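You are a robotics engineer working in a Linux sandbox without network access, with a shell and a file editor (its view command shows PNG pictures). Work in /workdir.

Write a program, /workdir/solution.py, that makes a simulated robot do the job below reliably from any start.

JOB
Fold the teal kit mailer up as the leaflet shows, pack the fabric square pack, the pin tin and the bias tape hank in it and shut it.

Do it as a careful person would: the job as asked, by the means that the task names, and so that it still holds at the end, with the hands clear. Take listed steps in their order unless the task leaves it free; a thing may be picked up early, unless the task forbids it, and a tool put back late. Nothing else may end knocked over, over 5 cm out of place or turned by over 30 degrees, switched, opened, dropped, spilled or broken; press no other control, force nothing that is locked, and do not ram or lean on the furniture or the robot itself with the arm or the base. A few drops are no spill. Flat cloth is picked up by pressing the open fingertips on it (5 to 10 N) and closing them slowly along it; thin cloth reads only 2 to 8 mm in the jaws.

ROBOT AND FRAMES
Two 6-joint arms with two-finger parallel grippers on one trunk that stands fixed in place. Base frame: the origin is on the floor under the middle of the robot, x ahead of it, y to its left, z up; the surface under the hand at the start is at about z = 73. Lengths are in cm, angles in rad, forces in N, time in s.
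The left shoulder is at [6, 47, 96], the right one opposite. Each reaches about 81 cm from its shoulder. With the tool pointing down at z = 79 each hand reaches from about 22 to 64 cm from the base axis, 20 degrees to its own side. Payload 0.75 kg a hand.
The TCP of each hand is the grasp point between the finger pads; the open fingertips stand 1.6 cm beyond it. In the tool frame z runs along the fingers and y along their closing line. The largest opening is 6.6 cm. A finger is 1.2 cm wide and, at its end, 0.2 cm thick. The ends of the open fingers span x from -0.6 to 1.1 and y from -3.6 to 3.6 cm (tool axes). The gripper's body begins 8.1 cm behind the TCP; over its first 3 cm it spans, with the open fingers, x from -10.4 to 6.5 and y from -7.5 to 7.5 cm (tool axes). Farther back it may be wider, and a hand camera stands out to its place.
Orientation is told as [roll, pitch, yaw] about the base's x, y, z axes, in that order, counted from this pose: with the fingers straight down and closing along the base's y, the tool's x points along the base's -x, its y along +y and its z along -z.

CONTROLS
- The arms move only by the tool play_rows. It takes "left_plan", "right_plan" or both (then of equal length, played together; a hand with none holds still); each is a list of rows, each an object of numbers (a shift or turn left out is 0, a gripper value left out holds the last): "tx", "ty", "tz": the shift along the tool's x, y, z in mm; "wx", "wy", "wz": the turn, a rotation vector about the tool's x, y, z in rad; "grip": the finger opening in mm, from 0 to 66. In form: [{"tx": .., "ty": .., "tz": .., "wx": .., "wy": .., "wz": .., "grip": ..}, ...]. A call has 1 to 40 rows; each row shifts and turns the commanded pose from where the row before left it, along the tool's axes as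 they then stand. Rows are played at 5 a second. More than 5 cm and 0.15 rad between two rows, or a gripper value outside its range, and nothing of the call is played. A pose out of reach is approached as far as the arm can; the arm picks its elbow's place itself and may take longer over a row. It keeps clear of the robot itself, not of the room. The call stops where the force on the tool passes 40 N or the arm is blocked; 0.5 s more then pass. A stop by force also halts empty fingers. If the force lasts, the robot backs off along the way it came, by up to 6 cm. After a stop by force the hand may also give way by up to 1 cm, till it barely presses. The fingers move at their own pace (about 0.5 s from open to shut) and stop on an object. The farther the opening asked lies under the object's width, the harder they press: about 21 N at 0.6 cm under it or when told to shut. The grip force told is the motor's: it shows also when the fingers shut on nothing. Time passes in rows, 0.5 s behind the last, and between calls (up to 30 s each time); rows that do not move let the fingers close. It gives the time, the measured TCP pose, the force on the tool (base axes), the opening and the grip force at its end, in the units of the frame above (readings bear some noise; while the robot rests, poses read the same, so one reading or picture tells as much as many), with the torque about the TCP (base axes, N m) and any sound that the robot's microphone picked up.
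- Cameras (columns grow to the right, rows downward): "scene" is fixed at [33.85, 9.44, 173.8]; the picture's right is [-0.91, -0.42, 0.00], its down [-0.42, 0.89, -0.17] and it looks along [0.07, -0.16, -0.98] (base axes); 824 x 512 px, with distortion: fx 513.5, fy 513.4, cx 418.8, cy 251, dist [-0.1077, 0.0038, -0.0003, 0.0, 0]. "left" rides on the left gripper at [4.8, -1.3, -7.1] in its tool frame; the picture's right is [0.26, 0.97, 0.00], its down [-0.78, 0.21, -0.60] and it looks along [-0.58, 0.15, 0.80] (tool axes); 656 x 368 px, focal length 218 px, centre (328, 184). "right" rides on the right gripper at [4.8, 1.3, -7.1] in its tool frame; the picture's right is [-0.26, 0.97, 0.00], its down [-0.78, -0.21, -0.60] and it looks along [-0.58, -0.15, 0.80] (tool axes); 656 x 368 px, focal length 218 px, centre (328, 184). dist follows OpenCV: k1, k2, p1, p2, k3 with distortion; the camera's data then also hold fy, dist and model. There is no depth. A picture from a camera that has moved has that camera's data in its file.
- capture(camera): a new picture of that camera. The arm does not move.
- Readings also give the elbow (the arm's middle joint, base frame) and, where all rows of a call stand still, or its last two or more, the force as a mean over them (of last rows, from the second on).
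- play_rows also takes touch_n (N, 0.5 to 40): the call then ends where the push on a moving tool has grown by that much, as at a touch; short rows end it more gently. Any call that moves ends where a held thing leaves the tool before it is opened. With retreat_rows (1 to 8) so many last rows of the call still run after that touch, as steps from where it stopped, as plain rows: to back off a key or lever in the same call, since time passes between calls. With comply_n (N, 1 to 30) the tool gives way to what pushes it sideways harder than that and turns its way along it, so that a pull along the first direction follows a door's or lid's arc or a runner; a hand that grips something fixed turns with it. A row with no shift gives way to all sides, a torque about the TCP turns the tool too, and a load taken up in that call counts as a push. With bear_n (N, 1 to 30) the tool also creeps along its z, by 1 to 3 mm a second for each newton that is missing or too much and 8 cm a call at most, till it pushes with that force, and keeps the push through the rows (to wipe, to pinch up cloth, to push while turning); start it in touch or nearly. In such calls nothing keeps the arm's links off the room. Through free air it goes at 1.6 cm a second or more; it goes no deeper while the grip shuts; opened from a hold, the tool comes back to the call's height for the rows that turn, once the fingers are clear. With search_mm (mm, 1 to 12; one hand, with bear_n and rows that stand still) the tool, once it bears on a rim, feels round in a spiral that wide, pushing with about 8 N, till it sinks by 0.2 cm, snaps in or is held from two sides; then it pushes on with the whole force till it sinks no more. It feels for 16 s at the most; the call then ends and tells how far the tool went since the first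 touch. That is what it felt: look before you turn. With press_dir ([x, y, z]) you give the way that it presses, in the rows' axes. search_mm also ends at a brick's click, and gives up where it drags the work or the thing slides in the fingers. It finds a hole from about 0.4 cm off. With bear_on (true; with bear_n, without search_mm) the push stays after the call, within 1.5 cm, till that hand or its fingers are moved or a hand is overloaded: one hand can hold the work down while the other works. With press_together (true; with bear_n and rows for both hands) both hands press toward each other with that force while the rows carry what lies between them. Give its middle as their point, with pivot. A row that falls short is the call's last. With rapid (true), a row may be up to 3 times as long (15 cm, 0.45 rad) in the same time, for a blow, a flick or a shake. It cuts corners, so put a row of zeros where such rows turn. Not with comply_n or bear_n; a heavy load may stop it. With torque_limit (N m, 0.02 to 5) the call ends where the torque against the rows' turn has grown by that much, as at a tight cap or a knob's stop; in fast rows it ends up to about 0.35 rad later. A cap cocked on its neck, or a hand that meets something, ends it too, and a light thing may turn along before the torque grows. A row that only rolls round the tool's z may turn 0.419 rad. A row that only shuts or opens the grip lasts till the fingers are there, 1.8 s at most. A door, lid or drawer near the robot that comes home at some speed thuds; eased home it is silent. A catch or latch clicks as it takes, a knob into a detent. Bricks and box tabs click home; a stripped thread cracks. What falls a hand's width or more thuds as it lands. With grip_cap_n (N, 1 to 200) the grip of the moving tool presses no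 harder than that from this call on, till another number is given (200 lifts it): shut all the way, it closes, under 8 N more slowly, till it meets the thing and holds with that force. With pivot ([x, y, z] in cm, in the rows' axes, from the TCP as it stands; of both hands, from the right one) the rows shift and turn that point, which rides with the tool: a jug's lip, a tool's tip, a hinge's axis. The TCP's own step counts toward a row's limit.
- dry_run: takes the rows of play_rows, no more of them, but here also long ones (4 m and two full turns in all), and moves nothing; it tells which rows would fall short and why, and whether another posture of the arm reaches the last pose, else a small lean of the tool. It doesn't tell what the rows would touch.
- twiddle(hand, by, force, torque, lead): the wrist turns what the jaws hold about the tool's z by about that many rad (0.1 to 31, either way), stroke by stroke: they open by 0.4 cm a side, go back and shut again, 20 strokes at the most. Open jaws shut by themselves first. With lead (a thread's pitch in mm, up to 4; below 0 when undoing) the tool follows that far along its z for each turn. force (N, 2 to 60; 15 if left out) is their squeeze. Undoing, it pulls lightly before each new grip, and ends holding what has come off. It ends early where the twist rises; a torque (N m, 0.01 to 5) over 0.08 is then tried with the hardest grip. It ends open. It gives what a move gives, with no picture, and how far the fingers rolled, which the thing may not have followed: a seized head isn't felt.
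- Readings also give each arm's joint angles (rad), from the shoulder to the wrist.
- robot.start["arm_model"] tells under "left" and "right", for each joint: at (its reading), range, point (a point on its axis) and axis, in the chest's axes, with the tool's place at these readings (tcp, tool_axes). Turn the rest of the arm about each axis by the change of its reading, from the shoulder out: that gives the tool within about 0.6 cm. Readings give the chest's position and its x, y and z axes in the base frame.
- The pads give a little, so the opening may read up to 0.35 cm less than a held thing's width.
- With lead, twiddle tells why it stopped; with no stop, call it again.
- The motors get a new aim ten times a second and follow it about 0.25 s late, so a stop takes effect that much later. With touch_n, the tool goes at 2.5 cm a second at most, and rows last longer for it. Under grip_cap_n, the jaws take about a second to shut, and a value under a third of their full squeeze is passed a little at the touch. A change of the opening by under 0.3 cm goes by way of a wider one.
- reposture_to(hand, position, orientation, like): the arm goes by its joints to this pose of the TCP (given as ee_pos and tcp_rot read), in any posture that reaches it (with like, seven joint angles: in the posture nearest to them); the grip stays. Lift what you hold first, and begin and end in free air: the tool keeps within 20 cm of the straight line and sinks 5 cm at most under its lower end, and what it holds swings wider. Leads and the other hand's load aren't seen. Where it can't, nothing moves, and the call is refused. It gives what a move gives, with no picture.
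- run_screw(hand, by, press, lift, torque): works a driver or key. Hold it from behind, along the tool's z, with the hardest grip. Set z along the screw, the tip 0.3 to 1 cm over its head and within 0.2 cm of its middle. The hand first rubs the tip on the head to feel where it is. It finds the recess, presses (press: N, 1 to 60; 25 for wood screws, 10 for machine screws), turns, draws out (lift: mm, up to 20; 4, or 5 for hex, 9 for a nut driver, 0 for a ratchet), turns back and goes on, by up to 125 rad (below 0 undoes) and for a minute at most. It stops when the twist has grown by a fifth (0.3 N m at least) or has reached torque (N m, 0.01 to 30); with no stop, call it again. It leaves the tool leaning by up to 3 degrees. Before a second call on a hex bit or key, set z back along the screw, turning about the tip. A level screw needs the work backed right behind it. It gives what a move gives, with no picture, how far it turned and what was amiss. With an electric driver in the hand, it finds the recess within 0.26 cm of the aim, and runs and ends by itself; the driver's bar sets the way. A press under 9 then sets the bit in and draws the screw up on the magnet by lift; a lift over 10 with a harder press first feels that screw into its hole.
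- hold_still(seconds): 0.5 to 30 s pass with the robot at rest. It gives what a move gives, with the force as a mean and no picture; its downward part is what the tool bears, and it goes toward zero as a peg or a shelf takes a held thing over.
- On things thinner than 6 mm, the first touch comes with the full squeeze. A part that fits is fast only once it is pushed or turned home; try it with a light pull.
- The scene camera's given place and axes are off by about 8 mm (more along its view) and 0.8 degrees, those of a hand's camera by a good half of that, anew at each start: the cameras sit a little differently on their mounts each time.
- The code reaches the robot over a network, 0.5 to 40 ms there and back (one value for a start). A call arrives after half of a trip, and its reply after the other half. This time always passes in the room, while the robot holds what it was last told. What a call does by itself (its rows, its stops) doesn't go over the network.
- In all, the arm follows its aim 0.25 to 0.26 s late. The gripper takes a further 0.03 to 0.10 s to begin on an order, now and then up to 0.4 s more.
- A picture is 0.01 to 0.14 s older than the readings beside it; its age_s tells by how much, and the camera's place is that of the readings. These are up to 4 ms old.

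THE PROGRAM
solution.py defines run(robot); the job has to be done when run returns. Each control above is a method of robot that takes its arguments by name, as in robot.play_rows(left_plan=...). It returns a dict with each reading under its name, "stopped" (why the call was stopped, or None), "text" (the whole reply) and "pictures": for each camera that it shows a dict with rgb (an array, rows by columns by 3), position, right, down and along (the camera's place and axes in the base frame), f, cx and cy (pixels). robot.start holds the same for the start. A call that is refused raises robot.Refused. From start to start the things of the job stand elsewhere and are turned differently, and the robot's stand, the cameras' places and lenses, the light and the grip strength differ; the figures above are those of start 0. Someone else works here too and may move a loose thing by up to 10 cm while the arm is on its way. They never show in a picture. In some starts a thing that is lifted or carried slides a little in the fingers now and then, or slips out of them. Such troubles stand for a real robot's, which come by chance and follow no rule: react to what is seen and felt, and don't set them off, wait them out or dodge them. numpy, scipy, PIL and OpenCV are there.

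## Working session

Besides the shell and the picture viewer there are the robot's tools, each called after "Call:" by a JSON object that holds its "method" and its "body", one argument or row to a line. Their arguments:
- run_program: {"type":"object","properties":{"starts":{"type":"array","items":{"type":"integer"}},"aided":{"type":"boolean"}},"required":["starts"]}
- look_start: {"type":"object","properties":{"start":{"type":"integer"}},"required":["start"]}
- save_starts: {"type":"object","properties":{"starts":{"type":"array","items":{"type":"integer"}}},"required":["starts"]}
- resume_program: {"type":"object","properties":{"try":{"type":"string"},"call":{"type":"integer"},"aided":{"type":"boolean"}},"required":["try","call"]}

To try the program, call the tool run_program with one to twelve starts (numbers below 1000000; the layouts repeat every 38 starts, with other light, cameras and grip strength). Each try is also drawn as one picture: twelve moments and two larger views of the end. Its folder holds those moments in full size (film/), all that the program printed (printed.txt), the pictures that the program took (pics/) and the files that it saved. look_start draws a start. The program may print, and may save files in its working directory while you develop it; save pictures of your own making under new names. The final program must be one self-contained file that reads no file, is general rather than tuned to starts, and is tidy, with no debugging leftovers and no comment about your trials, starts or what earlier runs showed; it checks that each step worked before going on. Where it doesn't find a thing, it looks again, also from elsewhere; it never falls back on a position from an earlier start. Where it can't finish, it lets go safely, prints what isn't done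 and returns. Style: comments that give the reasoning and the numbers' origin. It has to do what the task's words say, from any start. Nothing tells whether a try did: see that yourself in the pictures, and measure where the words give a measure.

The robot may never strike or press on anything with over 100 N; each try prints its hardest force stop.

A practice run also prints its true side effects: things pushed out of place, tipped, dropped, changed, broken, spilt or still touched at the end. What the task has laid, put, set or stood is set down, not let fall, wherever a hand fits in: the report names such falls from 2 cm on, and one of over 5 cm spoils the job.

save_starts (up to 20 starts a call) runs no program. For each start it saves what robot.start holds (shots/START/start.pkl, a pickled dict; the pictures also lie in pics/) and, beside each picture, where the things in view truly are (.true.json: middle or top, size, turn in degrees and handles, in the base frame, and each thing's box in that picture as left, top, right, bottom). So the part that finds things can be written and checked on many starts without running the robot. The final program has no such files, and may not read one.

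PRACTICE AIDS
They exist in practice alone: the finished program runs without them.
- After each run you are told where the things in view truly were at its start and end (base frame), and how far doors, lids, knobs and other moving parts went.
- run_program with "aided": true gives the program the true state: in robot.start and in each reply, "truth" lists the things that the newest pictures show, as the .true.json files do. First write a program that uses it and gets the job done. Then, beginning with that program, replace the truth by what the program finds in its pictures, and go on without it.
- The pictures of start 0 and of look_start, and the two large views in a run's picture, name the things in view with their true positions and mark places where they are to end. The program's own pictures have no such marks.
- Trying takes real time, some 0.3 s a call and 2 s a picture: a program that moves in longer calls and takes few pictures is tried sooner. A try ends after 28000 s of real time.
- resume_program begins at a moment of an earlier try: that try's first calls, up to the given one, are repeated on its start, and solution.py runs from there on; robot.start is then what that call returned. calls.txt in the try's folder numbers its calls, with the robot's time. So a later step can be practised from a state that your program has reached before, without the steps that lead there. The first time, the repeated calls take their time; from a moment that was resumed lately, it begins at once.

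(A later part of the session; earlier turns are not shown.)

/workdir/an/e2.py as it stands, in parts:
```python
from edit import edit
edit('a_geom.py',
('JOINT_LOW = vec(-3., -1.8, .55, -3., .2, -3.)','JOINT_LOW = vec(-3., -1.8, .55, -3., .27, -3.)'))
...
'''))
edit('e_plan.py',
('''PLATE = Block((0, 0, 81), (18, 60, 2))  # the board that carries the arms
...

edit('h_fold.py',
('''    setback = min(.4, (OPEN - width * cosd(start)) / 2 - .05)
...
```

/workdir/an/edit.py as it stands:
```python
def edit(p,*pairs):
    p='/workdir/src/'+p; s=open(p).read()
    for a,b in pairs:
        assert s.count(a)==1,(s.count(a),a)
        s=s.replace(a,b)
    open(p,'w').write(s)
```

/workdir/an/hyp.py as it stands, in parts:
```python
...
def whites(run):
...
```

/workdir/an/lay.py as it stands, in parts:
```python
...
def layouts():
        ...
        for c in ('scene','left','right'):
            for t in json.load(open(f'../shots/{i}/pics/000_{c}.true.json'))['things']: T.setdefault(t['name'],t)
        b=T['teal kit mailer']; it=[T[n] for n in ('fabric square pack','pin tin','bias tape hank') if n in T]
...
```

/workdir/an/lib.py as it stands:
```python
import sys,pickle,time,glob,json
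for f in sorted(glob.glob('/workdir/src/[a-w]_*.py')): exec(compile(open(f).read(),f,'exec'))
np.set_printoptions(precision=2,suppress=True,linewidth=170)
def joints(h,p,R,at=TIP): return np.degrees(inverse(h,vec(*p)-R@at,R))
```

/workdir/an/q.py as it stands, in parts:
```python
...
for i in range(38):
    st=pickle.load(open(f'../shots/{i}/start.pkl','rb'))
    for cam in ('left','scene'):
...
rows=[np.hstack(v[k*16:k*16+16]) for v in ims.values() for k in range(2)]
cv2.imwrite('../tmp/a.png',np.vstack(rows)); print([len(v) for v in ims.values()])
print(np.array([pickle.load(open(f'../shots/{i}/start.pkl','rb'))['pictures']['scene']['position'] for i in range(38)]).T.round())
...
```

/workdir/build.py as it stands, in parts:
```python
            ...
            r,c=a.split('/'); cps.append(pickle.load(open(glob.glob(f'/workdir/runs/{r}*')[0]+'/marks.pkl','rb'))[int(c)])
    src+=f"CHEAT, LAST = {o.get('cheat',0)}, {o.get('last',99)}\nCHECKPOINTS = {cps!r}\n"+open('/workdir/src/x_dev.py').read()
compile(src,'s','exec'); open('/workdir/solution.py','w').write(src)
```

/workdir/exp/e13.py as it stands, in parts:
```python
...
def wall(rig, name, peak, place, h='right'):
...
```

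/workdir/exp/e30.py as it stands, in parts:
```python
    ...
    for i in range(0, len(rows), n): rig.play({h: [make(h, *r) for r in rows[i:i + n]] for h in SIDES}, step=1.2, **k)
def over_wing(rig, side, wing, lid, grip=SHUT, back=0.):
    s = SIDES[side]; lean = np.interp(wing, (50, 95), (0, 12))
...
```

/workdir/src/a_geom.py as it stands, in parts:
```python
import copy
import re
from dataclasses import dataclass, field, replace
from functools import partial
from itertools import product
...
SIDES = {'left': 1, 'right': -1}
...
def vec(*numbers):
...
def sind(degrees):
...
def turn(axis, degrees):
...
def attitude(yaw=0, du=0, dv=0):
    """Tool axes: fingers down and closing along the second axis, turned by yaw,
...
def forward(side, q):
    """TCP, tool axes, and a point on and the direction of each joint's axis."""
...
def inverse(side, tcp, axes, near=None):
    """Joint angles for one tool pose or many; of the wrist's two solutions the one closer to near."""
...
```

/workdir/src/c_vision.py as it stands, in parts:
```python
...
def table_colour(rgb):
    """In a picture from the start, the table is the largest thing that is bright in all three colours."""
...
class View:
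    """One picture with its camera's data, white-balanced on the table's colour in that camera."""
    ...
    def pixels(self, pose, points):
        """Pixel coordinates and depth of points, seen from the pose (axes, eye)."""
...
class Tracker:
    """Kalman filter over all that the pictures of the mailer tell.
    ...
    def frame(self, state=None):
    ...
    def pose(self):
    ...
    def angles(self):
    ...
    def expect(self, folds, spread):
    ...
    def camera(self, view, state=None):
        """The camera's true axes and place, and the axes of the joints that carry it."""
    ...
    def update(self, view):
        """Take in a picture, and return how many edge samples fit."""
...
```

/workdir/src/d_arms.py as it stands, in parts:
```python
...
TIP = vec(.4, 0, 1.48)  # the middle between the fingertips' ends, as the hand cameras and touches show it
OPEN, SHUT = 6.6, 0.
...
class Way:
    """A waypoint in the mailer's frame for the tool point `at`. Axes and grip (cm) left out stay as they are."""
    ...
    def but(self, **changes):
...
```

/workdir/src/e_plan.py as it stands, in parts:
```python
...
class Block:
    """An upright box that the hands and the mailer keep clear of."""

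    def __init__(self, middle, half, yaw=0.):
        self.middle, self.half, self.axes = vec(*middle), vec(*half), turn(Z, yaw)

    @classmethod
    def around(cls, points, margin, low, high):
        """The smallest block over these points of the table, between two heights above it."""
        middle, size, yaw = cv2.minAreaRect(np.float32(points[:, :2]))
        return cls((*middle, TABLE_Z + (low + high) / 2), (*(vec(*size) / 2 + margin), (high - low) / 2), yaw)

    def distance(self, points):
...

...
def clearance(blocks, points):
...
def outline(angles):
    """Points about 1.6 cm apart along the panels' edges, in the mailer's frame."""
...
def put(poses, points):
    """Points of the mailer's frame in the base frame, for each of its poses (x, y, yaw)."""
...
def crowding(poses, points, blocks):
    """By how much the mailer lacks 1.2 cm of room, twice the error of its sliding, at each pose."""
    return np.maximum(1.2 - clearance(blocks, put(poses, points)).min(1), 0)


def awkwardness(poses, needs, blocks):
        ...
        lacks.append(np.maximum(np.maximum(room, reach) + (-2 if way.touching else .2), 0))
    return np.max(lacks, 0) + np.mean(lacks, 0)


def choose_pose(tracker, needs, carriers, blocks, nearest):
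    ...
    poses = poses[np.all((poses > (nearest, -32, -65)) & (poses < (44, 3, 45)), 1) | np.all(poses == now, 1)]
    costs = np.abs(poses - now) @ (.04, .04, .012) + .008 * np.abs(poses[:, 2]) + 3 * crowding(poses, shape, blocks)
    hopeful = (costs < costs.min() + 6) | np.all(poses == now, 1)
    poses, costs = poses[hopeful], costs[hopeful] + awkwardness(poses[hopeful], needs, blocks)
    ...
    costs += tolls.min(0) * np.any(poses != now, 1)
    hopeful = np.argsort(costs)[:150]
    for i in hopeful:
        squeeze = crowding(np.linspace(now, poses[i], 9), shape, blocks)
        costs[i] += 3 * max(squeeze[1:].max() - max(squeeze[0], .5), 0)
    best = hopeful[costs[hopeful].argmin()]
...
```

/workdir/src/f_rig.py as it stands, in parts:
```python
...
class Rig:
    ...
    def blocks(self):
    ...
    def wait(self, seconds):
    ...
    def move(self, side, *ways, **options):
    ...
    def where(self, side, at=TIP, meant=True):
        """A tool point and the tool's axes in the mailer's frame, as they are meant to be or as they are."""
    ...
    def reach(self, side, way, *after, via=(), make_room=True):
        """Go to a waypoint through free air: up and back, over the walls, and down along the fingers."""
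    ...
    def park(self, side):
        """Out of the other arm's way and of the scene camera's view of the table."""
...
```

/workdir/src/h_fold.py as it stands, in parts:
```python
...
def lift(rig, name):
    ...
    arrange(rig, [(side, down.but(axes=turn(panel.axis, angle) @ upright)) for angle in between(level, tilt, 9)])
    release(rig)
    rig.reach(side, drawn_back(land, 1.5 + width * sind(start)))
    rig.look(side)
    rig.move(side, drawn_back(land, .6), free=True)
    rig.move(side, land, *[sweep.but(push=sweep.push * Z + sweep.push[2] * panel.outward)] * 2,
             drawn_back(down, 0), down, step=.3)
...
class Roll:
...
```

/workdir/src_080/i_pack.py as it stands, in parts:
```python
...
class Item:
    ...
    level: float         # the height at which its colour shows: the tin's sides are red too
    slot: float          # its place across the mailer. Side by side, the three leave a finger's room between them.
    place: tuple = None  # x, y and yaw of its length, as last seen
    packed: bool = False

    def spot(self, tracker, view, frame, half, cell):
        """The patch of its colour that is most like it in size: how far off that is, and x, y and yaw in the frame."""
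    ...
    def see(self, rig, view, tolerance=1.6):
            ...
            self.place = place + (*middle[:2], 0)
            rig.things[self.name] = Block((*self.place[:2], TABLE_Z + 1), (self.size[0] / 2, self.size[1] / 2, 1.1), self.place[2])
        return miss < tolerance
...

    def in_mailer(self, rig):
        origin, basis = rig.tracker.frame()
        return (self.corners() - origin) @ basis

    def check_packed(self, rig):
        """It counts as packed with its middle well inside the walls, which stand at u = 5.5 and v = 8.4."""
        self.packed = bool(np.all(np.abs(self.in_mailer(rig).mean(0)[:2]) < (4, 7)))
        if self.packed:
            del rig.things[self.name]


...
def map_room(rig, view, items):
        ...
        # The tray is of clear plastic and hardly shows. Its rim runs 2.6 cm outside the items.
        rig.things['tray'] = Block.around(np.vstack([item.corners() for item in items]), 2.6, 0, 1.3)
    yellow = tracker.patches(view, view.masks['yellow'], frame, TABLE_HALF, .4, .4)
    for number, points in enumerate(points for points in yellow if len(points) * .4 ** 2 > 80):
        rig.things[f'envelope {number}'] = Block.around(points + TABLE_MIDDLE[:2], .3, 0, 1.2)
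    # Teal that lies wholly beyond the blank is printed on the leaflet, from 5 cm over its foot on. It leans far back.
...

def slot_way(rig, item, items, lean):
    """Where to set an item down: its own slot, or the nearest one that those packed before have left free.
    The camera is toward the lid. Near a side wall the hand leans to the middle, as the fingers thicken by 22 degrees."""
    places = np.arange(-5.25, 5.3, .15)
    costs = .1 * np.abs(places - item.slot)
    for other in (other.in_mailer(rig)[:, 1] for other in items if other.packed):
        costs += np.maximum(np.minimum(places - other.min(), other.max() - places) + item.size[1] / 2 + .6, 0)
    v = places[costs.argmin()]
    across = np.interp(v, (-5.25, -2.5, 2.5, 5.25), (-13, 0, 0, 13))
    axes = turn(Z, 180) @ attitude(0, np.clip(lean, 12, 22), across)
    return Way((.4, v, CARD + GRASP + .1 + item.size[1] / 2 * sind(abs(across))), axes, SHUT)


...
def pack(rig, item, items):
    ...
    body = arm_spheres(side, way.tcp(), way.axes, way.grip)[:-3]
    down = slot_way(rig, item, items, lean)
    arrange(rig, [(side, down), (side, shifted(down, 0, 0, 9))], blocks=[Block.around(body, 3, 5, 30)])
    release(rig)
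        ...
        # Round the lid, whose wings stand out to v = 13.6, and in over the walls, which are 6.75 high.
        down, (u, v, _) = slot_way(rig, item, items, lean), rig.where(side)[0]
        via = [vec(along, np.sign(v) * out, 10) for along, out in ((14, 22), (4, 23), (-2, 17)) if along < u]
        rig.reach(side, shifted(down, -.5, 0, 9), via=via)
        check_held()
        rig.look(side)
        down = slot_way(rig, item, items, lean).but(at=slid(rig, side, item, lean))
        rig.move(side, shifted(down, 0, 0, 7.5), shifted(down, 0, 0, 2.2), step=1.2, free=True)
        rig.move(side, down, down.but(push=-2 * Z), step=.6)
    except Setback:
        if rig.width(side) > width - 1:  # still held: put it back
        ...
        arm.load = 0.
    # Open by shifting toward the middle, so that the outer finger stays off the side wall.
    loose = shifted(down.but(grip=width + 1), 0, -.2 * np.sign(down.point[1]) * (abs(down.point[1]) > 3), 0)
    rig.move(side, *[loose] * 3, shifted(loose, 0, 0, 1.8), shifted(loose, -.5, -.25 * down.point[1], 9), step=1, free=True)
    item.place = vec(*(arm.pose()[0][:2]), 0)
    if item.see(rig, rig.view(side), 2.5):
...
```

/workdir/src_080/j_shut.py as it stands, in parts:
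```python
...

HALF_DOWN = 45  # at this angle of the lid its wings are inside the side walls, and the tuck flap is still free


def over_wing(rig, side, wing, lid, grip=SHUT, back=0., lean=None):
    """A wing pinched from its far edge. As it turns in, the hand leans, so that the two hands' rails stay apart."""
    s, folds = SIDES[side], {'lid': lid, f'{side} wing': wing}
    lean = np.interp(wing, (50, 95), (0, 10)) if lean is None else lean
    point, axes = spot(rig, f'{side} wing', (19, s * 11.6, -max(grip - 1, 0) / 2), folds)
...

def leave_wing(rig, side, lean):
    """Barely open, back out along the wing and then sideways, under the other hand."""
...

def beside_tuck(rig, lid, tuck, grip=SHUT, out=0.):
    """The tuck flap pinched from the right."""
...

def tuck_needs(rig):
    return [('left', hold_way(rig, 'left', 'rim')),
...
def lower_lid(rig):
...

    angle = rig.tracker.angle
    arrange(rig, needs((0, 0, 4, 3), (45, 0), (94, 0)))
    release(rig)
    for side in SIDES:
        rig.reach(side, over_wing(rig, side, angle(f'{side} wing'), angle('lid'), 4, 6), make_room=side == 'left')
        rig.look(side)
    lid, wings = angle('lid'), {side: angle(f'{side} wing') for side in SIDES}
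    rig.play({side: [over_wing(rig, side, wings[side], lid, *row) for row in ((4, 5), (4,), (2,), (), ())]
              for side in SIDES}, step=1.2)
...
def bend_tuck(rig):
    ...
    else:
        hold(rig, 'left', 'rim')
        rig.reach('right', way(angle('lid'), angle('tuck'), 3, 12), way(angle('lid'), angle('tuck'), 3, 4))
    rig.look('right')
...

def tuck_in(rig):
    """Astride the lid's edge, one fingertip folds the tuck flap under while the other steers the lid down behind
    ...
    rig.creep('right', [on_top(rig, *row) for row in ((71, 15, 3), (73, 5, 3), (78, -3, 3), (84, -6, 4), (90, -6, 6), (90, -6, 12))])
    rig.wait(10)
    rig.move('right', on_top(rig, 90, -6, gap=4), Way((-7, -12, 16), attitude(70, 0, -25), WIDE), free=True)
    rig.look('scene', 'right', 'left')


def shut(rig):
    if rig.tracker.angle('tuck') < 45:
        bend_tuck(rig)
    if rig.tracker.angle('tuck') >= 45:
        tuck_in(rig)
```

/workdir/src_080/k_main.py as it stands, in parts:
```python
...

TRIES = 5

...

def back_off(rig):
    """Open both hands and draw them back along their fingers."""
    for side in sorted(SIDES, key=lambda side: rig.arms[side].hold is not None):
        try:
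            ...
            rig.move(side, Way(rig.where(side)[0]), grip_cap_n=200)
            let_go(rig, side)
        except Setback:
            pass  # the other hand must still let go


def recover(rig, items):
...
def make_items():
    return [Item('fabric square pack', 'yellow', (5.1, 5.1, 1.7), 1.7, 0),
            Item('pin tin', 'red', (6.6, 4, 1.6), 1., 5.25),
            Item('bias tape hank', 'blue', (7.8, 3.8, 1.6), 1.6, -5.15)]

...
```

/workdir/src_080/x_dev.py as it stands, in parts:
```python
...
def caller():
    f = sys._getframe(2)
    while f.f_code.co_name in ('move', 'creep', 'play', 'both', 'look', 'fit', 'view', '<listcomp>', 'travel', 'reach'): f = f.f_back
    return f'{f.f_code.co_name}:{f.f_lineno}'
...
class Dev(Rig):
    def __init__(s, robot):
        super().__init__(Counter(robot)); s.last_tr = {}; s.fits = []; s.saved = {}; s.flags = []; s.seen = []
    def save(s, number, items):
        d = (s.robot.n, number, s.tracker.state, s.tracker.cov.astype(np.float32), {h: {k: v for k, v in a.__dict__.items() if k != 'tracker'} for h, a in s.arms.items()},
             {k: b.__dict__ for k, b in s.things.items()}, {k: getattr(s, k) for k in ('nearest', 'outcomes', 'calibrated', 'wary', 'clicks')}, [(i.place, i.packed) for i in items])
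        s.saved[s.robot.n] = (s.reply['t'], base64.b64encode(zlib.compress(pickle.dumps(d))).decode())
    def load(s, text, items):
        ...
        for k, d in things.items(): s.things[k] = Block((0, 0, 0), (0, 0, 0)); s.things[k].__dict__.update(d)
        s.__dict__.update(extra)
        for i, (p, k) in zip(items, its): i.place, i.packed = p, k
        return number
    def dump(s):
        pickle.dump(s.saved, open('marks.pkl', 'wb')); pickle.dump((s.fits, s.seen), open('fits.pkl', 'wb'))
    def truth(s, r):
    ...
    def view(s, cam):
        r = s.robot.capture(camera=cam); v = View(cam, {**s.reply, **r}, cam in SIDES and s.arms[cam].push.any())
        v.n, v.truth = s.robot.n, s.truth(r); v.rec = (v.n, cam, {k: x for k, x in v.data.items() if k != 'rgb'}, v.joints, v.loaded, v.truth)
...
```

```bash
cd /workdir/an; cat > e3.py <<'E'
from edit import edit
edit('h_fold.py',("sweep.but(push=sweep.push * Z + sweep.push[2] * panel.outward)","sweep.but(push=sweep.push + sweep.push[2] * panel.outward)"))
edit('i_pack.py',
('''    slot: float          # its place across the mailer. Side by side, the three leave a finger's room between them.
    place: tuple = None  # x, y and yaw of its length, as last seen
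    packed: bool = False
''','''    place: tuple = None  # x, y and yaw of its length, as last seen
    packed: bool = False
    span: tuple = None   # once it is packed, from where to where it lies across the mailer
'''),
('''    def in_mailer(self, rig):
        origin, basis = rig.tracker.frame()
        return (self.corners() - origin) @ basis

''',''),
('''        self.packed = bool(np.all(np.abs(self.in_mailer(rig).mean(0)[:2]) < (4, 7)))
        if self.packed:
            del rig.things[self.name]
''','''        origin, basis = rig.tracker.frame()
        u, v, _ = ((self.corners() - origin) @ basis).T
        self.packed, self.span = abs(u.mean()) < 4 and abs(v.mean()) < 7, (v.min(), v.max())
        if self.packed:
            del rig.things[self.name]
'''),
("Block.around(points + TABLE_MIDDLE[:2], .3, 0, 1.2)","Block.around(points + TABLE_MIDDLE[:2], .3, 0, 4.5)  # its flap stands up"),
('''    """Where to set an item down: its own slot, or the nearest one that those packed before have left free.
    The camera is toward the lid. Near a side wall the hand leans to the middle, as the fingers thicken by 22 degrees."""
    places = np.arange(-5.25, 5.3, .15)
    costs = .1 * np.abs(places - item.slot)
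    for other in (other.in_mailer(rig)[:, 1] for other in items if other.packed):
        costs += np.maximum(np.minimum(places - other.min(), other.max() - places) + item.size[1] / 2 + .6, 0)
    v = places[costs.argmin()]
    across = np.interp(v, (-5.25, -2.5, 2.5, 5.25), (-13, 0, 0, 13))
    axes = turn(Z, 180) @ attitude(0, np.clip(lean, 12, 22), across)
    return Way((.4, v, CARD + GRASP + .1 + item.size[1] / 2 * sind(abs(across))), axes, SHUT)
''','''    """Where to set an item down, and how far to the right of that to lower it, clear of its neighbour.
    The items go side by side from the left, a finger's thickness apart, and leave 1 cm along the walls for the
    wings. The camera is toward the lid. Near a side wall the hand leans to the middle, as the fingers thicken."""
    half = item.size[1] / 2
    limit = 7.1 - half
    places = np.arange(limit, -limit - .05, -.1)
    costs = -.1 * places
    for low, high in (other.span for other in items if other.packed):
        costs += np.maximum(np.minimum(places - low, high - places) + half + .5, 0)
    v = places[costs.argmin()]
    across = np.interp(v, (-limit, 2 - limit, limit - 2, limit), (-14, 0, 0, 14))
    axes = turn(Z, 180) @ attitude(0, np.clip(lean, 12, 22), across)
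    return Way((.8, v, CARD + GRASP + .1 + half * sind(abs(across))), axes, SHUT), np.clip(v + limit + .3, 0, .9)
'''),
("def slot_way(rig, item, items, lean):","def slot_way(item, items, lean):"),
('''    down = slot_way(rig, item, items, lean)
    arrange(''','''    down = slot_way(item, items, lean)[0]
    arrange('''),
('''        down, (u, v, _) = slot_way(rig, item, items, lean), rig.where(side)[0]
''','''        (down, aside), (u, v, _) = slot_way(item, items, lean), rig.where(side)[0]
'''),
('''        rig.reach(side, shifted(down, -.5, 0, 9), via=via)
''','''        rig.reach(side, shifted(down, -.8, -aside, 9), via=via)
'''),
('''        down = slot_way(rig, item, items, lean).but(at=slid(rig, side, item, lean))
        rig.move(side, shifted(down, 0, 0, 7.5), shifted(down, 0, 0, 2.2), step=1.2, free=True)
        rig.move(side, down, down.but(push=-2 * Z), step=.6)
''','''        down = down.but(at=slid(rig, side, item, lean))
        rig.move(side, shifted(down, 0, -aside, 7.5), shifted(down, 0, -aside, 2.2), step=1.2, free=True)
        rig.move(side, shifted(down, 0, -aside, .4), shifted(down, 0, 0, .2), down.but(push=-2 * Z), step=.5)
'''),
('''    # Open by shifting toward the middle, so that the outer finger stays off the side wall.
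    loose = shifted(down.but(grip=width + 1), 0, -.2 * np.sign(down.point[1]) * (abs(down.point[1]) > 3), 0)
    rig.move(side, *[loose] * 3, shifted(loose, 0, 0, 1.8), shifted(loose, -.5, -.25 * down.point[1], 9), step=1, free=True)
''','''    loose = down.but(grip=width + .8)  # barely open, not to shove the neighbour
    rig.move(side, *[loose] * 4, drawn_back(loose, 2), shifted(loose, -.8, -.25 * down.point[1], 9), step=1, free=True)
'''))
s=open('/workdir/src/j_shut.py').read()
a=s.index('def leave_wing'); b=s.index('def beside_tuck'); s=s[:a]+s[b:]
a=s.index('def tuck_needs'); b=s.index('def tuck_in')
s=s[:a]+'''def turn_wings_in(rig):
    """Each hand turns a wing in, and both bring the lid half down. It springs back to about 20 degrees.
    By then the side walls have caught the wings' slanting edges, and they steer them from there on."""
    def both(*rows):
        rig.play({side: [over_wing(rig, side, *row) for row in rows] for side in SIDES}, step=1.2)

    angle = rig.tracker.angle
    tuck_ways = (beside_tuck(rig, AJAR, 0, 3, 8), beside_tuck(rig, 58, 0), beside_tuck(rig, HALF_DOWN, 97),
                 astride(rig, 47, 53, 4.3, .7), astride(rig, 50, 108, 3.8, .3), astride(rig, 71, 103, 3, 0), on_top(rig, 90, -6))
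    wing_rows = ((0, 0, 4, 3), (45, 0), (94, 0), (92, HALF_DOWN), (82, AJAR, 2.2, 5))
    arrange(rig, [('left', hold_way(rig, 'left', 'rim')), *(('right', way) for way in tuck_ways),
                  *((side, over_wing(rig, side, *row)) for side in SIDES for row in wing_rows)])
    release(rig)
    for side in SIDES:
        rig.reach(side, over_wing(rig, side, angle(f'{side} wing'), angle('lid'), 4, 6), make_room=side == 'left')
        rig.look(side)
    lid, wings = angle('lid'), {side: angle(f'{side} wing') for side in SIDES}
    rig.play({side: [over_wing(rig, side, wings[side], lid, *row) for row in ((4, 5), (4,), (2,), (), ())]
              for side in SIDES}, step=1.2)
    for side in SIDES:
        check_pinch(rig, side, 'wing')
    both(*((wing, lid) for wing in between(max(wings.values()) + 10, 94, 12)))
    foresee(rig, {'lid': AJAR, 'left wing': 81, 'right wing': 81}, {'lid': 6, 'left wing': 55, 'right wing': 55})
    for lid in between(lid, HALF_DOWN, 10)[1:]:
        both((94 if lid < HALF_DOWN else 92, lid))
    rig.wait(15)
    both((90, 35), (87, AJAR + 3), *[(84, AJAR + 2, 2.2)] * 6)
    both((82, AJAR + 2, 2.2, 5))
    rig.look('scene', *SIDES)


def bend_tuck(rig):
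    """Pinch the tuck flap from the side, set the lid's crease so that the lid stays half down, and overbend the flap."""
    angle, way = rig.tracker.angle, partial(beside_tuck, rig)
    rig.park('right')
    hold(rig, {'left': 'rim'})
    rig.reach('right', way(angle('lid'), angle('tuck'), 3, 10), way(angle('lid'), angle('tuck'), 3, 4))
    rig.look('right')
    lid, tuck = angle('lid'), angle('tuck')
    rig.move('right', way(lid, tuck, 3, 2), free=True)
    rig.move('right', *(way(lid, tuck, grip) for grip in (3, 1.5, SHUT, SHUT, SHUT)), step=1.2)
    check_pinch(rig, 'right', 'tuck flap')
    rig.tracker.expect({'left wing': 89, 'right wing': 89}, 3)
    foresee(rig, {'lid': 47, 'tuck': 54})
    rig.move('right', *(way(lid, tuck) for lid in between(lid, 58, 5)), step=1)  # beyond 58 degrees it would stay too low
    rig.wait(5)
    rig.move('right', *(way(lid, max(tuck, least)) for lid, least in ((53, 12), (48, 25), (46, 40), (45, 55))), step=1.2)
    rig.move('right', *(way(HALF_DOWN, bent) for bent in (70, 85, 97)), step=1.2)
    rig.wait(5)
    rig.move('right', way(46, 80), way(47, 56), *[way(47, 52, 1.5)] * 5, way(47, 52, 1.5, 4), way(47, 52, 4.5, 11),
             step=1.2, free=True)
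    rig.look('right')


'''+s[b:]
open('/workdir/src/j_shut.py','w').write(s)
edit('j_shut.py',
("HALF_DOWN = 45  # at this angle of the lid its wings are inside the side walls, and the tuck flap is still free",
 "HALF_DOWN = 45  # at this angle of the lid its wings are inside the side walls, and the tuck flap is still free\nAJAR = 22       # where it springs back to from there"),
("grip=SHUT, back=0., lean=None):","grip=SHUT, back=0.):"),
("(0, 10)) if lean is None else lean","(0, 10))"),
("hold(rig, 'left', 'rim')\n    if angle('lid') < 64","hold(rig, {'left': 'rim'})\n    if angle('lid') < 64"),
('''    rig.wait(10)
''','''    rig.wait(10)
    # The fingertip's height tells the lid's angle better than the pictures do.
    felt = 90 - np.degrees((rig.where('right', finger(-1, WIDE), meant=False)[0][2] - 6.6) / 5.8)
'''),
('''    rig.look('scene', 'right', 'left')
''','''    rig.look('scene', 'right', 'left')
    rig.tracker.expect({'lid': min(felt, angle('lid'))}, 2)
'''),
('''    if rig.tracker.angle('tuck') < 45:
        bend_tuck(rig)
    if rig.tracker.angle('tuck') >= 45:
        tuck_in(rig)
''','''    angle = rig.tracker.angle
    if min(angle('left wing'), angle('right wing')) < 70 and angle('lid') < 30:
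        turn_wings_in(rig)
    elif angle('tuck') < 45:
        bend_tuck(rig)
    else:
        tuck_in(rig)
'''))
edit('k_main.py',
("TRIES = 5","TRIES = 8"),
('''            let_go(rig, side)
        except Setback:
            pass  # the other hand must still let go
''','''            let_go(rig, side)
        except Setback:  # the way back is barred, so go up
            with suppress(Setback):
                rig.move(side, Way(rig.where(side)[0] + 6 * Z, grip=4.))
'''),
('''    back_off(rig)
    find_mailer(rig)
''','''    if rig.outcomes:  # the move may have been cut short half-way
        rig.outcomes.append({name: (angle + rig.tracker.angle(name)) / 2 for name, angle in rig.outcomes[0].items()})
    back_off(rig)
    find_mailer(rig)
'''),
("(5.1, 5.1, 1.7), 1.7, 0)","(5.1, 5.1, 1.7), 1.7)"),("1., 5.25)","1.)"),("1.6, -5.15)","1.6)"),
('''        try:
            release(rig)
            rig.park(side)
        except Setback:
''','''        try:
            release(rig)
            rig.park(side)
        except (Setback, rig.robot.Refused):
'''))
edit('a_geom.py',("import re\n","import re\nfrom contextlib import suppress\n"))
edit('x_dev.py',
("v = View(cam, {**s.reply, **r}, cam in","v = View(cam, {**s.reply, **r}, s.whites[cam], cam in"),
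("for k in ('nearest', 'outcomes', 'calibrated', 'wary', 'clicks')}, [(i.place, i.packed) for i in items])","for k in ('nearest', 'outcomes', 'calibrated', 'wary', 'clicks', 'whites')} | {'free': s.tracker.free}, [(i.place, i.packed, i.span) for i in items])"),
("        s.__dict__.update(extra)\n        for i, (p, k) in zip(items, its): i.place, i.packed = p, k\n",
 "        s.__dict__.update(extra); s.tracker.free = extra.get('free', s.tracker.free)\n        for i, k in zip(items, its): i.place, i.packed, i.span = (*k, (0, 0))[:3]\n"),
("('move', 'creep', 'play', 'both',","('move', 'creep', 'play', 'send', 'both',"),
("        super().__init__(Counter(robot));","        robot.start.setdefault('pictures', {}); super().__init__(Counter(robot));"),
("    def dump(s):\n        pickle.dump(s.saved, open('marks.pkl', 'wb')); pickle.dump((s.fits, s.seen), open('fits.pkl', 'wb'))",
 "    def dump(s):\n        pickle.dump(s.saved, open('marks.pkl', 'wb')); pickle.dump((s.fits, s.seen), open('fits.pkl', 'wb')); pickle.dump(s.whites, open('whites.pkl', 'wb'))"))
E
python e3.py; python - <<'E'
s=open('/workdir/an/dry.py').read()
s=s.replace("self.rel=vec(.4,self.slot,0)","self.rel=rig.slot")
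s=s.replace("def slid(rig,side,item,lean): rig.held=item.name; return TIP","def slid(rig,side,item,lean): rig.held=item.name; rig.slot=rig.where(side)[0]*(1,1,0)+(.8,.6,0); return TIP")
s=s.replace("def carry(rig,sides,pose,press):\n    a=rig.tracker.pose(); _carry(rig,sides,pose,press)","def carry(rig,pose,press):\n    a=rig.tracker.pose(); _carry(rig,pose,press)")
s=s.replace("rig.moves.append(pose.round().astype(int).tolist())","rig.moves.append(('2' if all(k.hold for k in rig.arms.values()) else '')+str(pose.round().astype(int).tolist()))")
s=s.replace("abs(w.push[2]+18)<.01 and abs(w.point[2]-1.4)<.1","abs(w.push[2]+14)<.01 and abs(w.point[2]-1.4)<.1")
s=s.replace("View('scene',rig.robot.start)","View('scene',rig.robot.start,rig.whites['scene'])").replace("n<3","n<4")
s=s.replace("d=sp[:,3]-b.distance(sp[:,:3]); ","d=sp[:,3]-b.distance(sp[:,:3])-(.3 if name=='plate' else 0); ")
open('/workdir/an/dry.py','w').write(s)
E
(python dry.py 0 1 30 12 > ../tmp/d1.txt 2>&1 & python dry.py 33 37 2 31 > ../tmp/d2.txt 2>&1; wait); cat ../tmp/d1.txt ../tmp/d2.txt | cut -c1-330
```

```text
0 [ 37. -14. -15.] ['envelope 0', 'leaflet', 'leaflet top']
   lilip:2[37,-18,9] lirwp:[32,-20,9] libw:[34,-11,9] lifp:[37,-11,9] folfei:[37,-11,1] ralf:[34,-11,1] pafsp:L16 [34,-6,-23] papt:L16 [36,-5,-23] pabth:L16 shl:[36,-5,-7] 
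   fold the left back ear in: lj5@bend:33:0.6 ljump@bend:33:0.6
   sim 992s calls 294 cpu 64s
1 [ 29.2 -19.2  -5. ] ['envelope 0', 'leaflet', 'leaflet top']
   lilip:[28,-21,-5] libw:[28,-19,-5] lifp:[38,-22,-5] folbei:[38,-22,27] forbei:[35,-18,27] rarf:[37,-16,35] crrf:[32,-16,11] crlf:[32,-13,19] pafsp:R16 [37,-22,43] papt:L16 [29,-6,11] pabth:L16 
   lift the left inner panel: rj5@lift:71:0.4
   lift the front panel: slide@arrange:161:0.3
   crease the left flap: lcam-plat@crease:244r:0.4 lcam-plat@crease:248:0.4 lj4@crease:252:0.6
   lock the left wall: lrail-plat@close:264r:1.6 lrail-plat@close:268:1.7 lj5@close:268:0.3
   pack the pin tin: lmount-plat@pack:172:2.4 lmount-plat@pack:181:2.4
   pack the bias tape hank: lmount-plat@pack:172:2.3 lmount-plat@pack:181:2.3
   shut the lid: lcam-plat@turn_wings_in:62:2.2 rcam-plat@turn_wings_in:62:2.1 lcam-plat@turn_wings_in:64:0.6 rcam-plat@turn_wings_in:64:0.6 lmount-plat@press_on:71r:0.4
   sim 1015s calls 294 cpu 72s
30 [ 32.  -27.4 -22. ] ['envelope 0', 'leaflet', 'leaflet top']
Traceback (most recent call last):
  File "/workdir/an/dry.py", line 90, in <module>
    for i in map(int,sys.argv[1:]): go(i)
                                    ~~^^^
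  File "/workdir/an/dry.py", line 82, in go
    try: act()
         ~~~^^
  File "/workdir/src/h_fold.py", line 243, in crease
    self.hold_lid()
    ~~~~~~~~~~~~~^^
  File "/workdir/src/h_fold.py", line 238, in hold_lid
    hold(self.rig, {self.other: 'lid'})
    ~~~~^^^^^^^^^^^^^^^^^^^^^^^^^^^^^^^
  File "/workdir/src/g_hands.py", line 109, in hold
    pinch_lid(rig, side)
    ~~~~~~~~~^^^^^^^^^^^
  File "/workdir/src/g_hands.py", line 91, in pinch_lid
    rig.reach(side, way(angle('back'), grip=5, out=8, below=below))
    ~~~~~~~~~^^^^^^^^^^^^^^^^^^^^^^^^^^^^^^^^^^^^^^^^^^^^^^^^^^^^^^
  File "/workdir/src/f_rig.py", line 120, in reach
    self.park(OTHER[side])
    ~~~~~~~~~^^^^^^^^^^^^^
  File "/workdir/src/f_rig.py", line 138, in park
    self.take(self.robot.reposture_to(hand=side, position=place.tolist(), orientation=[0, 0, 0],
              ^^^^^^^^^^^^^^^^^^^^^^^
AttributeError: 'R0' object has no attribute 'reposture_to'
33 [ 32.3 -17.3  -1. ] ['envelope 0', 'leaflet', 'leaflet top']
   lilip:2[35,-19,7] lirwp:[32,-19,7] libw:[35,-16,7] lifp:[37,-17,7] folfei:[37,-17,-1] ralf:[35,-16,-1] crlf:[35,-11,-1] pafsp:L16 [32,-10,-33] papt:L16 [34,-7,-33] pabth:L16 [35,-7,-33] shl:[37,-7,-17] 
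   sim 1013s calls 302 cpu 73s
37 [ 27.7 -20.2  13. ] ['envelope 0', 'leaflet', 'leaflet top']
   lilip:[31,-31,13] lirip:[29,-31,13] lifp:[37,-23,13] folfei:[38,-22,5] forbei:[35,-19,5] crlf:[35,-13,-3] pafsp:R16 [43,-16,-3] papt:L16 [35,-10,-51] pabth:L16 [38,-7,-43] shl:[43,-8,-3] 
   lift the left inner panel: rcam-plat@lift:61r:0.9 rcam-plat@lift:63:0.8 rcam-plat@lift:64:0.8 rcam-plat@lift:66:0.3 rcam-plat@lift:71:0.3
   lift the back wall: lf+-plat@press_on:71r:0.7 lrail-plat@press_on:71r:0.7 lrail-plat@press_on:73:2.4 lrail-plat@press_on:74:2.4 rf+-enve@swing_lid:96:1.5 rrail-enve@swing_lid:96:0.7 rrail-enve@swing_lid:100:0.9 rrail-enve@swing_lid:105:0.8
   lift the front panel: lrail-plat@let_go:124:2.3 lf+-plat@let_go:124:0.7
   sim 974s calls 290 cpu 70s
2 [ 31.8 -23.8 -16. ] ['envelope 0', 'leaflet', 'leaflet top']
   lilip:[35,-28,-16] libw:[35,-21,-16] lifp:[39,-22,-16] stbwu:[39,-21,-16] folbei:[39,-22,16] folfei:[39,-22,8] forbei:[35,-19,0] crrf:[35,-21,0] crlf:[35,-13,0] pafsp:R21 [35,-19,-24] papt:L16 [32,-12,-56] pabth:L16 shl:[38,-12,-8] 
   lift the left inner panel: rj5@lift:71:0.5
   lift the right inner panel: rf--enve@lift:63:0.5 rf--enve@lift:64:0.4
   stand the back wall up: lj2@press_on:74:0.3
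   fold the left back ear in: lj2@let_go:124:0.3
   raise the right flap: rrail-enve@bend:31:0.7
   pack the bias tape hank: lj6@pack:172:0.4 lj6@pack:181:0.5
   sim 1011s calls 299 cpu 80s
31 [ 38.9 -23.2   1. ] ['envelope 0', 'leaflet', 'leaflet top']
   lilip:[40,-23,1] lirwp:[36,-23,1] libw:[36,-20,1] lifp:[37,-20,1] folbei:[36,-20,9] folfei:[37,-20,1] forbei:[36,-19,1] crlf:[36,-11,1] pafsp:L16 [33,-11,-55] papt:R26 [33,-14,-47] pabth:R16 [34,-20,-47] shl:[39,-11,-7] 
   raise the left flap: lf+-bias@bend:31:0.6
   sim 967s calls 296 cpu 56s
```

```bash
cd /workdir/an; cat > top2.py <<'E'
from lib import *
def truth(i):
    T={}
    for c in ('scene','left','right'):
        for t in json.load(open(f'../shots/{i}/pics/000_{c}.true.json'))['things']: T.setdefault(t['name'],t)
    return T
ims=[]
for i in map(int,sys.argv[1:]):
    st=pickle.load(open(f'../shots/{i}/start.pkl','rb')); v=View('scene',st,table_colour(st['pictures']['scene']['rgb'])); T=Tracker()
    k=5; gx,gy=np.meshgrid(np.arange(80,8,-1/k),np.arange(32,-68,-1/k),indexing='ij')
    px,_=v.pixels(T.camera(v)[:2],np.dstack([gx,gy,0*gx+73]))
    im=cv2.remap(st['pictures']['scene']['rgb'][...,::-1].copy(),np.float32(px[...,0]),np.float32(px[...,1]),1)
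    for x in range(10,80,10): cv2.line(im,(0,(80-x)*k),(12,(80-x)*k),(0,0,255)); cv2.putText(im,str(x),(14,(80-x)*k+4),0,.4,(0,0,255))
    for y in range(-60,31,10): cv2.line(im,((32-y)*k,350),((32-y)*k,360),(0,0,255)); cv2.putText(im,str(y),((32-y)*k-8,346),0,.4,(0,0,255))
    cv2.line(im,(0,int(60.7*k)),(500,int(60.7*k)),(255,0,255)); cv2.putText(im,str(i),(450,25),0,.8,(0,0,255),2); ims.append(im)
while len(ims)%3: ims.append(0*ims[0])
cv2.imwrite('../tmp/a.png',np.vstack([np.hstack(ims[i:i+3]) for i in range(0,len(ims),3)]))
E
python top2.py 1 30 37 2 26 9
```

```text
(no output)
```

View /workdir/tmp/a.png

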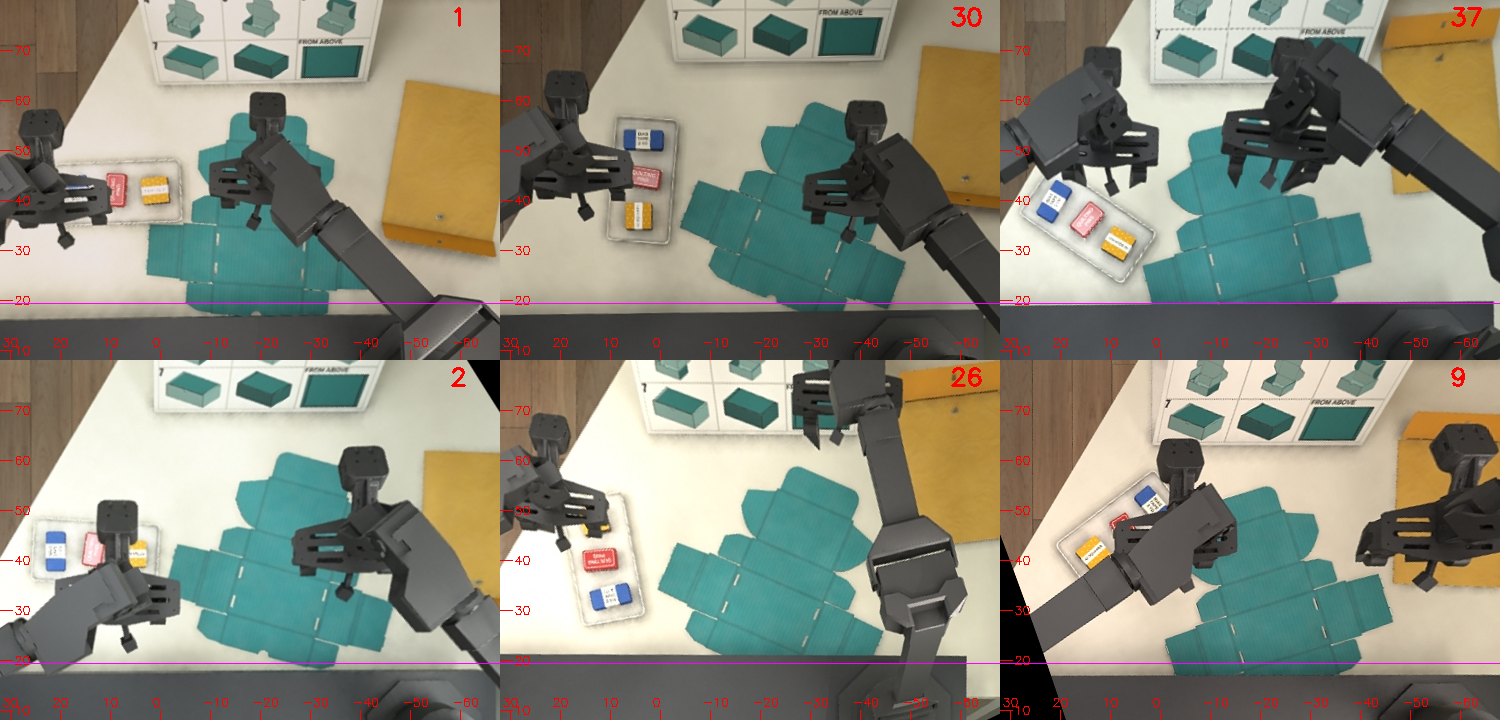

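```bash
cd /workdir/an; cat > e4.py <<'E'
from edit import edit
edit('e_plan.py',
('''    """An upright box that the hands and the mailer keep clear of."""

    def __init__(self, middle, half, yaw=0.):
        self.middle, self.half, self.axes = vec(*middle), vec(*half), turn(Z, yaw)

    @classmethod
    def around(cls, points, margin, low, high):
''','''    """An upright box that the hands and the mailer keep clear of. A loose one takes no harm from a slight nudge."""

    def __init__(self, middle, half, yaw=0., loose=False):
        self.middle, self.half, self.axes, self.loose = vec(*middle), vec(*half), turn(Z, yaw), loose

    @classmethod
    def around(cls, points, margin, low, high, loose=False):
'''),
("(high - low) / 2), yaw)","(high - low) / 2), yaw, loose)"),
('''    """By how much the mailer lacks 1.2 cm of room, twice the error of its sliding, at each pose."""
    return np.maximum(1.2 - clearance(blocks, put(poses, points)).min(1), 0)
''','''    """The cost of the mailer lacking 1.2 cm of room, twice the error of its sliding, at each pose."""
    points, cost = put(poses, points), 0
    for block in blocks:
        lack = np.maximum(1.2 - block.distance(points).min(1), 0)
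        cost = cost + (np.maximum(lack, 4 * (lack - 1.3)) if block.loose else 3 * lack)
    return cost
'''),
('''    return np.max(lacks, 0) + np.mean(lacks, 0)
''','''    worst = np.max(lacks, 0)
    return worst + worst ** 2 / 2 + np.mean(lacks, 0)
'''),
(" + 3 * crowding(poses, shape, blocks)"," + crowding(poses, shape, blocks)"),
("costs.min() + 6)","costs.min() + 7)"),
("costs[i] += 3 * max(squeeze[1:].max() - max(squeeze[0], .5), 0)","costs[i] += max(squeeze[1:].max() - max(squeeze[0], squeeze[-1], .5), 0)"),
("np.argsort(costs)[:150]","np.argsort(costs)[:400]"))
edit('i_pack.py',
("2.6, 0, 1.3)","2.6, 0, 1.3, loose=True)"),
(".3, 0, 4.5)  # its flap stands up",".3, 0, 3.6, loose=True)  # with its flap"),
("            rig.things[self.name] = Block((*self.place[:2], TABLE_Z + 1), (self.size[0] / 2, self.size[1] / 2, 1.1), self.place[2])",
 "            rig.things[self.name] = Block.around(self.corners(), 0, 0, 2.1, loose=True)"))
s=open('dry.py').read()
s=s.replace("Block((*self.place[:2], TABLE_Z + 1), (self.size[0] / 2, self.size[1] / 2, 1.1), self.place[2])","Block.around(self.corners(), 0, 0, 2.1, loose=True)")
s=s.replace("rig.note('slide',crowding(np.linspace(a,pose,9),outline(rig.tracker.angles()),rig.blocks()).max()-1.2)","[rig.note('slide-'+k,-b.distance(put(np.linspace(a,pose,9),outline(rig.tracker.angles()))).min()) for k,b in rig.things.items()]")
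s=s.replace("            a.read=a.goal;","            if a.goal[4]<0: s.note(h[0]+'FLIP',9); a.goal=inverse(h,*forward(h,a.goal)[:2]); a.aim=a.goal\n            a.read=a.goal;")
open('dry.py','w').write(s)
E
python e4.py; (python dry.py 1 30 > ../tmp/d1.txt 2>&1 & python dry.py 37 2 > ../tmp/d2.txt 2>&1; wait); cat ../tmp/d1.txt ../tmp/d2.txt | cut -c1-300
```

```text
1 [ 29.2 -19.2  -5. ] ['envelope 0', 'leaflet', 'leaflet top']
   lilip:[28,-21,-5] [28,-24,-5] libw:[28,-19,-5] lifp:[38,-22,-5] folbei:[32,-19,11] folfei:[41,-22,19] forbei:[37,-16,19] rarf:[37,-16,35] crrf:[32,-16,11] ralf:[34,-21,3] crlf:[32,-12,11] pafsp:R16 [37,-22,43] papt:L16 [32,-3,35] pabth:L16 shl:[35,-3,3] 
   lift the left inner panel: rj5@lift:71:0.4
   lift the front panel: slide-tray@arrange:161:0.3
   fold the left back ear in: slide-tray@arrange:161:0.5
   fold the left front ear in: slide-tray@arrange:161:0.5
   fold the right back ear in: slide-tray@arrange:161:0.5
   raise the left flap: slide-tray@arrange:161:0.5
   lock the left wall: lj5@close:268:1.2 ljump@close:268:0.5
   shut the lid: slide-tray@arrange:161:0.6
   sim 1062s calls 311 cpu 100s
30 [ 32.  -27.4 -22. ] ['envelope 0', 'leaflet', 'leaflet top']
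   lilip:[34,-27,-22] [34,-29,-22] lirwp:[34,-27,-22] libw:[30,-24,-22] lifp:[40,-26,-22] stbwu:[40,-18,-22] 2[35,-27,2] stfwu:[38,-26,2] folbei:[34,-26,18] folfei:[36,-23,2] forbei:[36,-18,2] rarf:[35,-18,-6] crrf:[34,-24,2] ralf:[34,-21,2] crlf:[34,-14,2] pafsp:R16 [42,-17,-6] papt:R16 [42,-26,-6]
   lift the left inner panel: rj5@lift:71:0.6
   lift the back wall: rf+-enve@swing_lid:96:0.6
   stand the back wall up: slide-tray@arrange:161:0.4 lj2@press_on:73:0.7 lj2@press_on:74:1.0 lf+-tray@press_on:74:0.7 lj2@carry:137:1.0 lf+-tray@carry:137:0.7
   fold the right back ear in: slide-tray@arrange:161:0.5
   raise the right flap: slide-tray@arrange:161:0.5
   crease the right flap: slide-tray@arrange:161:0.5
   pack the bias tape hank: rmount-left wing@pick:117r:1.4
   shut the lid: slide-tray@arrange:161:0.6
   sim 1093s calls 335 cpu 109s
37 [ 27.7 -20.2  13. ] ['envelope 0', 'leaflet', 'leaflet top']
   lilip:[31,-31,13] lirip:[29,-31,13] libw:[31,-31,13] lifp:[37,-22,13] folfei:[38,-22,5] forbei:[35,-19,5] crlf:[35,-13,-3] pafsp:R16 [43,-16,-3] papt:L16 [34,-10,-51] pabth:L16 [38,-7,-43] shl:[43,-8,-3] 
   lift the left inner panel: rcam-plat@lift:61r:0.9 rcam-plat@lift:63:0.8 rcam-plat@lift:64:0.8 rcam-plat@lift:66:0.3 rcam-plat@lift:71:0.3
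   lift the back wall: lrail-plat@press_on:71r:0.7 lrail-plat@press_on:73:1.0 lrail-plat@press_on:74:0.9 rf+-enve@swing_lid:96:1.3
   lift the front panel: lrail-plat@let_go:124:1.1
   sim 982s calls 296 cpu 87s
2 [ 31.8 -23.8 -16. ] ['envelope 0', 'leaflet', 'leaflet top']
   lilip:[35,-27,-16] libw:[35,-21,-16] lifp:[39,-21,-16] folbei:[35,-21,8] folfei:[36,-21,0] forbei:[35,-19,0] forfei:[36,-19,0] rarf:[36,-18,-8] crrf:[36,-21,0] ralf:[35,-21,0] crlf:[35,-12,0] pafsp:R16 [44,-18,0] papt:L16 [33,-9,-48] pabth:L16 shl:[38,-12,-8] 
   stand the back wall up: lj2@press_on:74:0.3
   fold the left back ear in: lj2@let_go:124:0.3
   pack the pin tin: slide-tray@arrange:161:0.4
   shut the lid: slide-tray@arrange:161:0.4
   sim 1073s calls 315 cpu 104s
```

```bash
cd /workdir; pgrep -fa dry.py; grep -n "loose=True" src/i_pack.py | cut -c1-120; python build.py cheat=0 && python - <<'E'
import ast,builtins
src=open('/workdir/solution.py').read(); t=ast.parse(src)
defs={n.id for n in ast.walk(t) if isinstance(n,ast.Name) and isinstance(n.ctx,ast.Store)}|{n.name for n in ast.walk(t) if isinstance(n,(ast.FunctionDef,ast.ClassDef))}|{a.arg for n in ast.walk(t) if isinstance(n,ast.arguments) for a in n.args+n.kwonlyargs+[x for x in (n.vararg,n.kwarg) if x]}|{(a.asname or a.name).split('.')[0] for n in ast.walk(t) if isinstance(n,(ast.Import,ast.ImportFrom)) for a in n.names}|{n.name for n in ast.walk(t) if isinstance(n,ast.ExceptHandler)}
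print('undefined:',{n.id for n in ast.walk(t) if isinstance(n,ast.Name)}-defs-set(dir(builtins)))
E
cd an; python hyp.py 080_start1 2>&1 | sed -n '12,13p;21p'
```

```text
35:            rig.things[self.name] = Block.around(self.corners(), 0, 0, 2.1, loose=True)
64:        rig.things['tray'] = Block.around(np.vstack([item.corners() for item in items]), 2.6, 0, 1.3, loose=True)
67:        rig.things[f'envelope {number}'] = Block.around(points + TABLE_MIDDLE[:2], .3, 0, 3.6, loose=True)  # with it
undefined: set()
```

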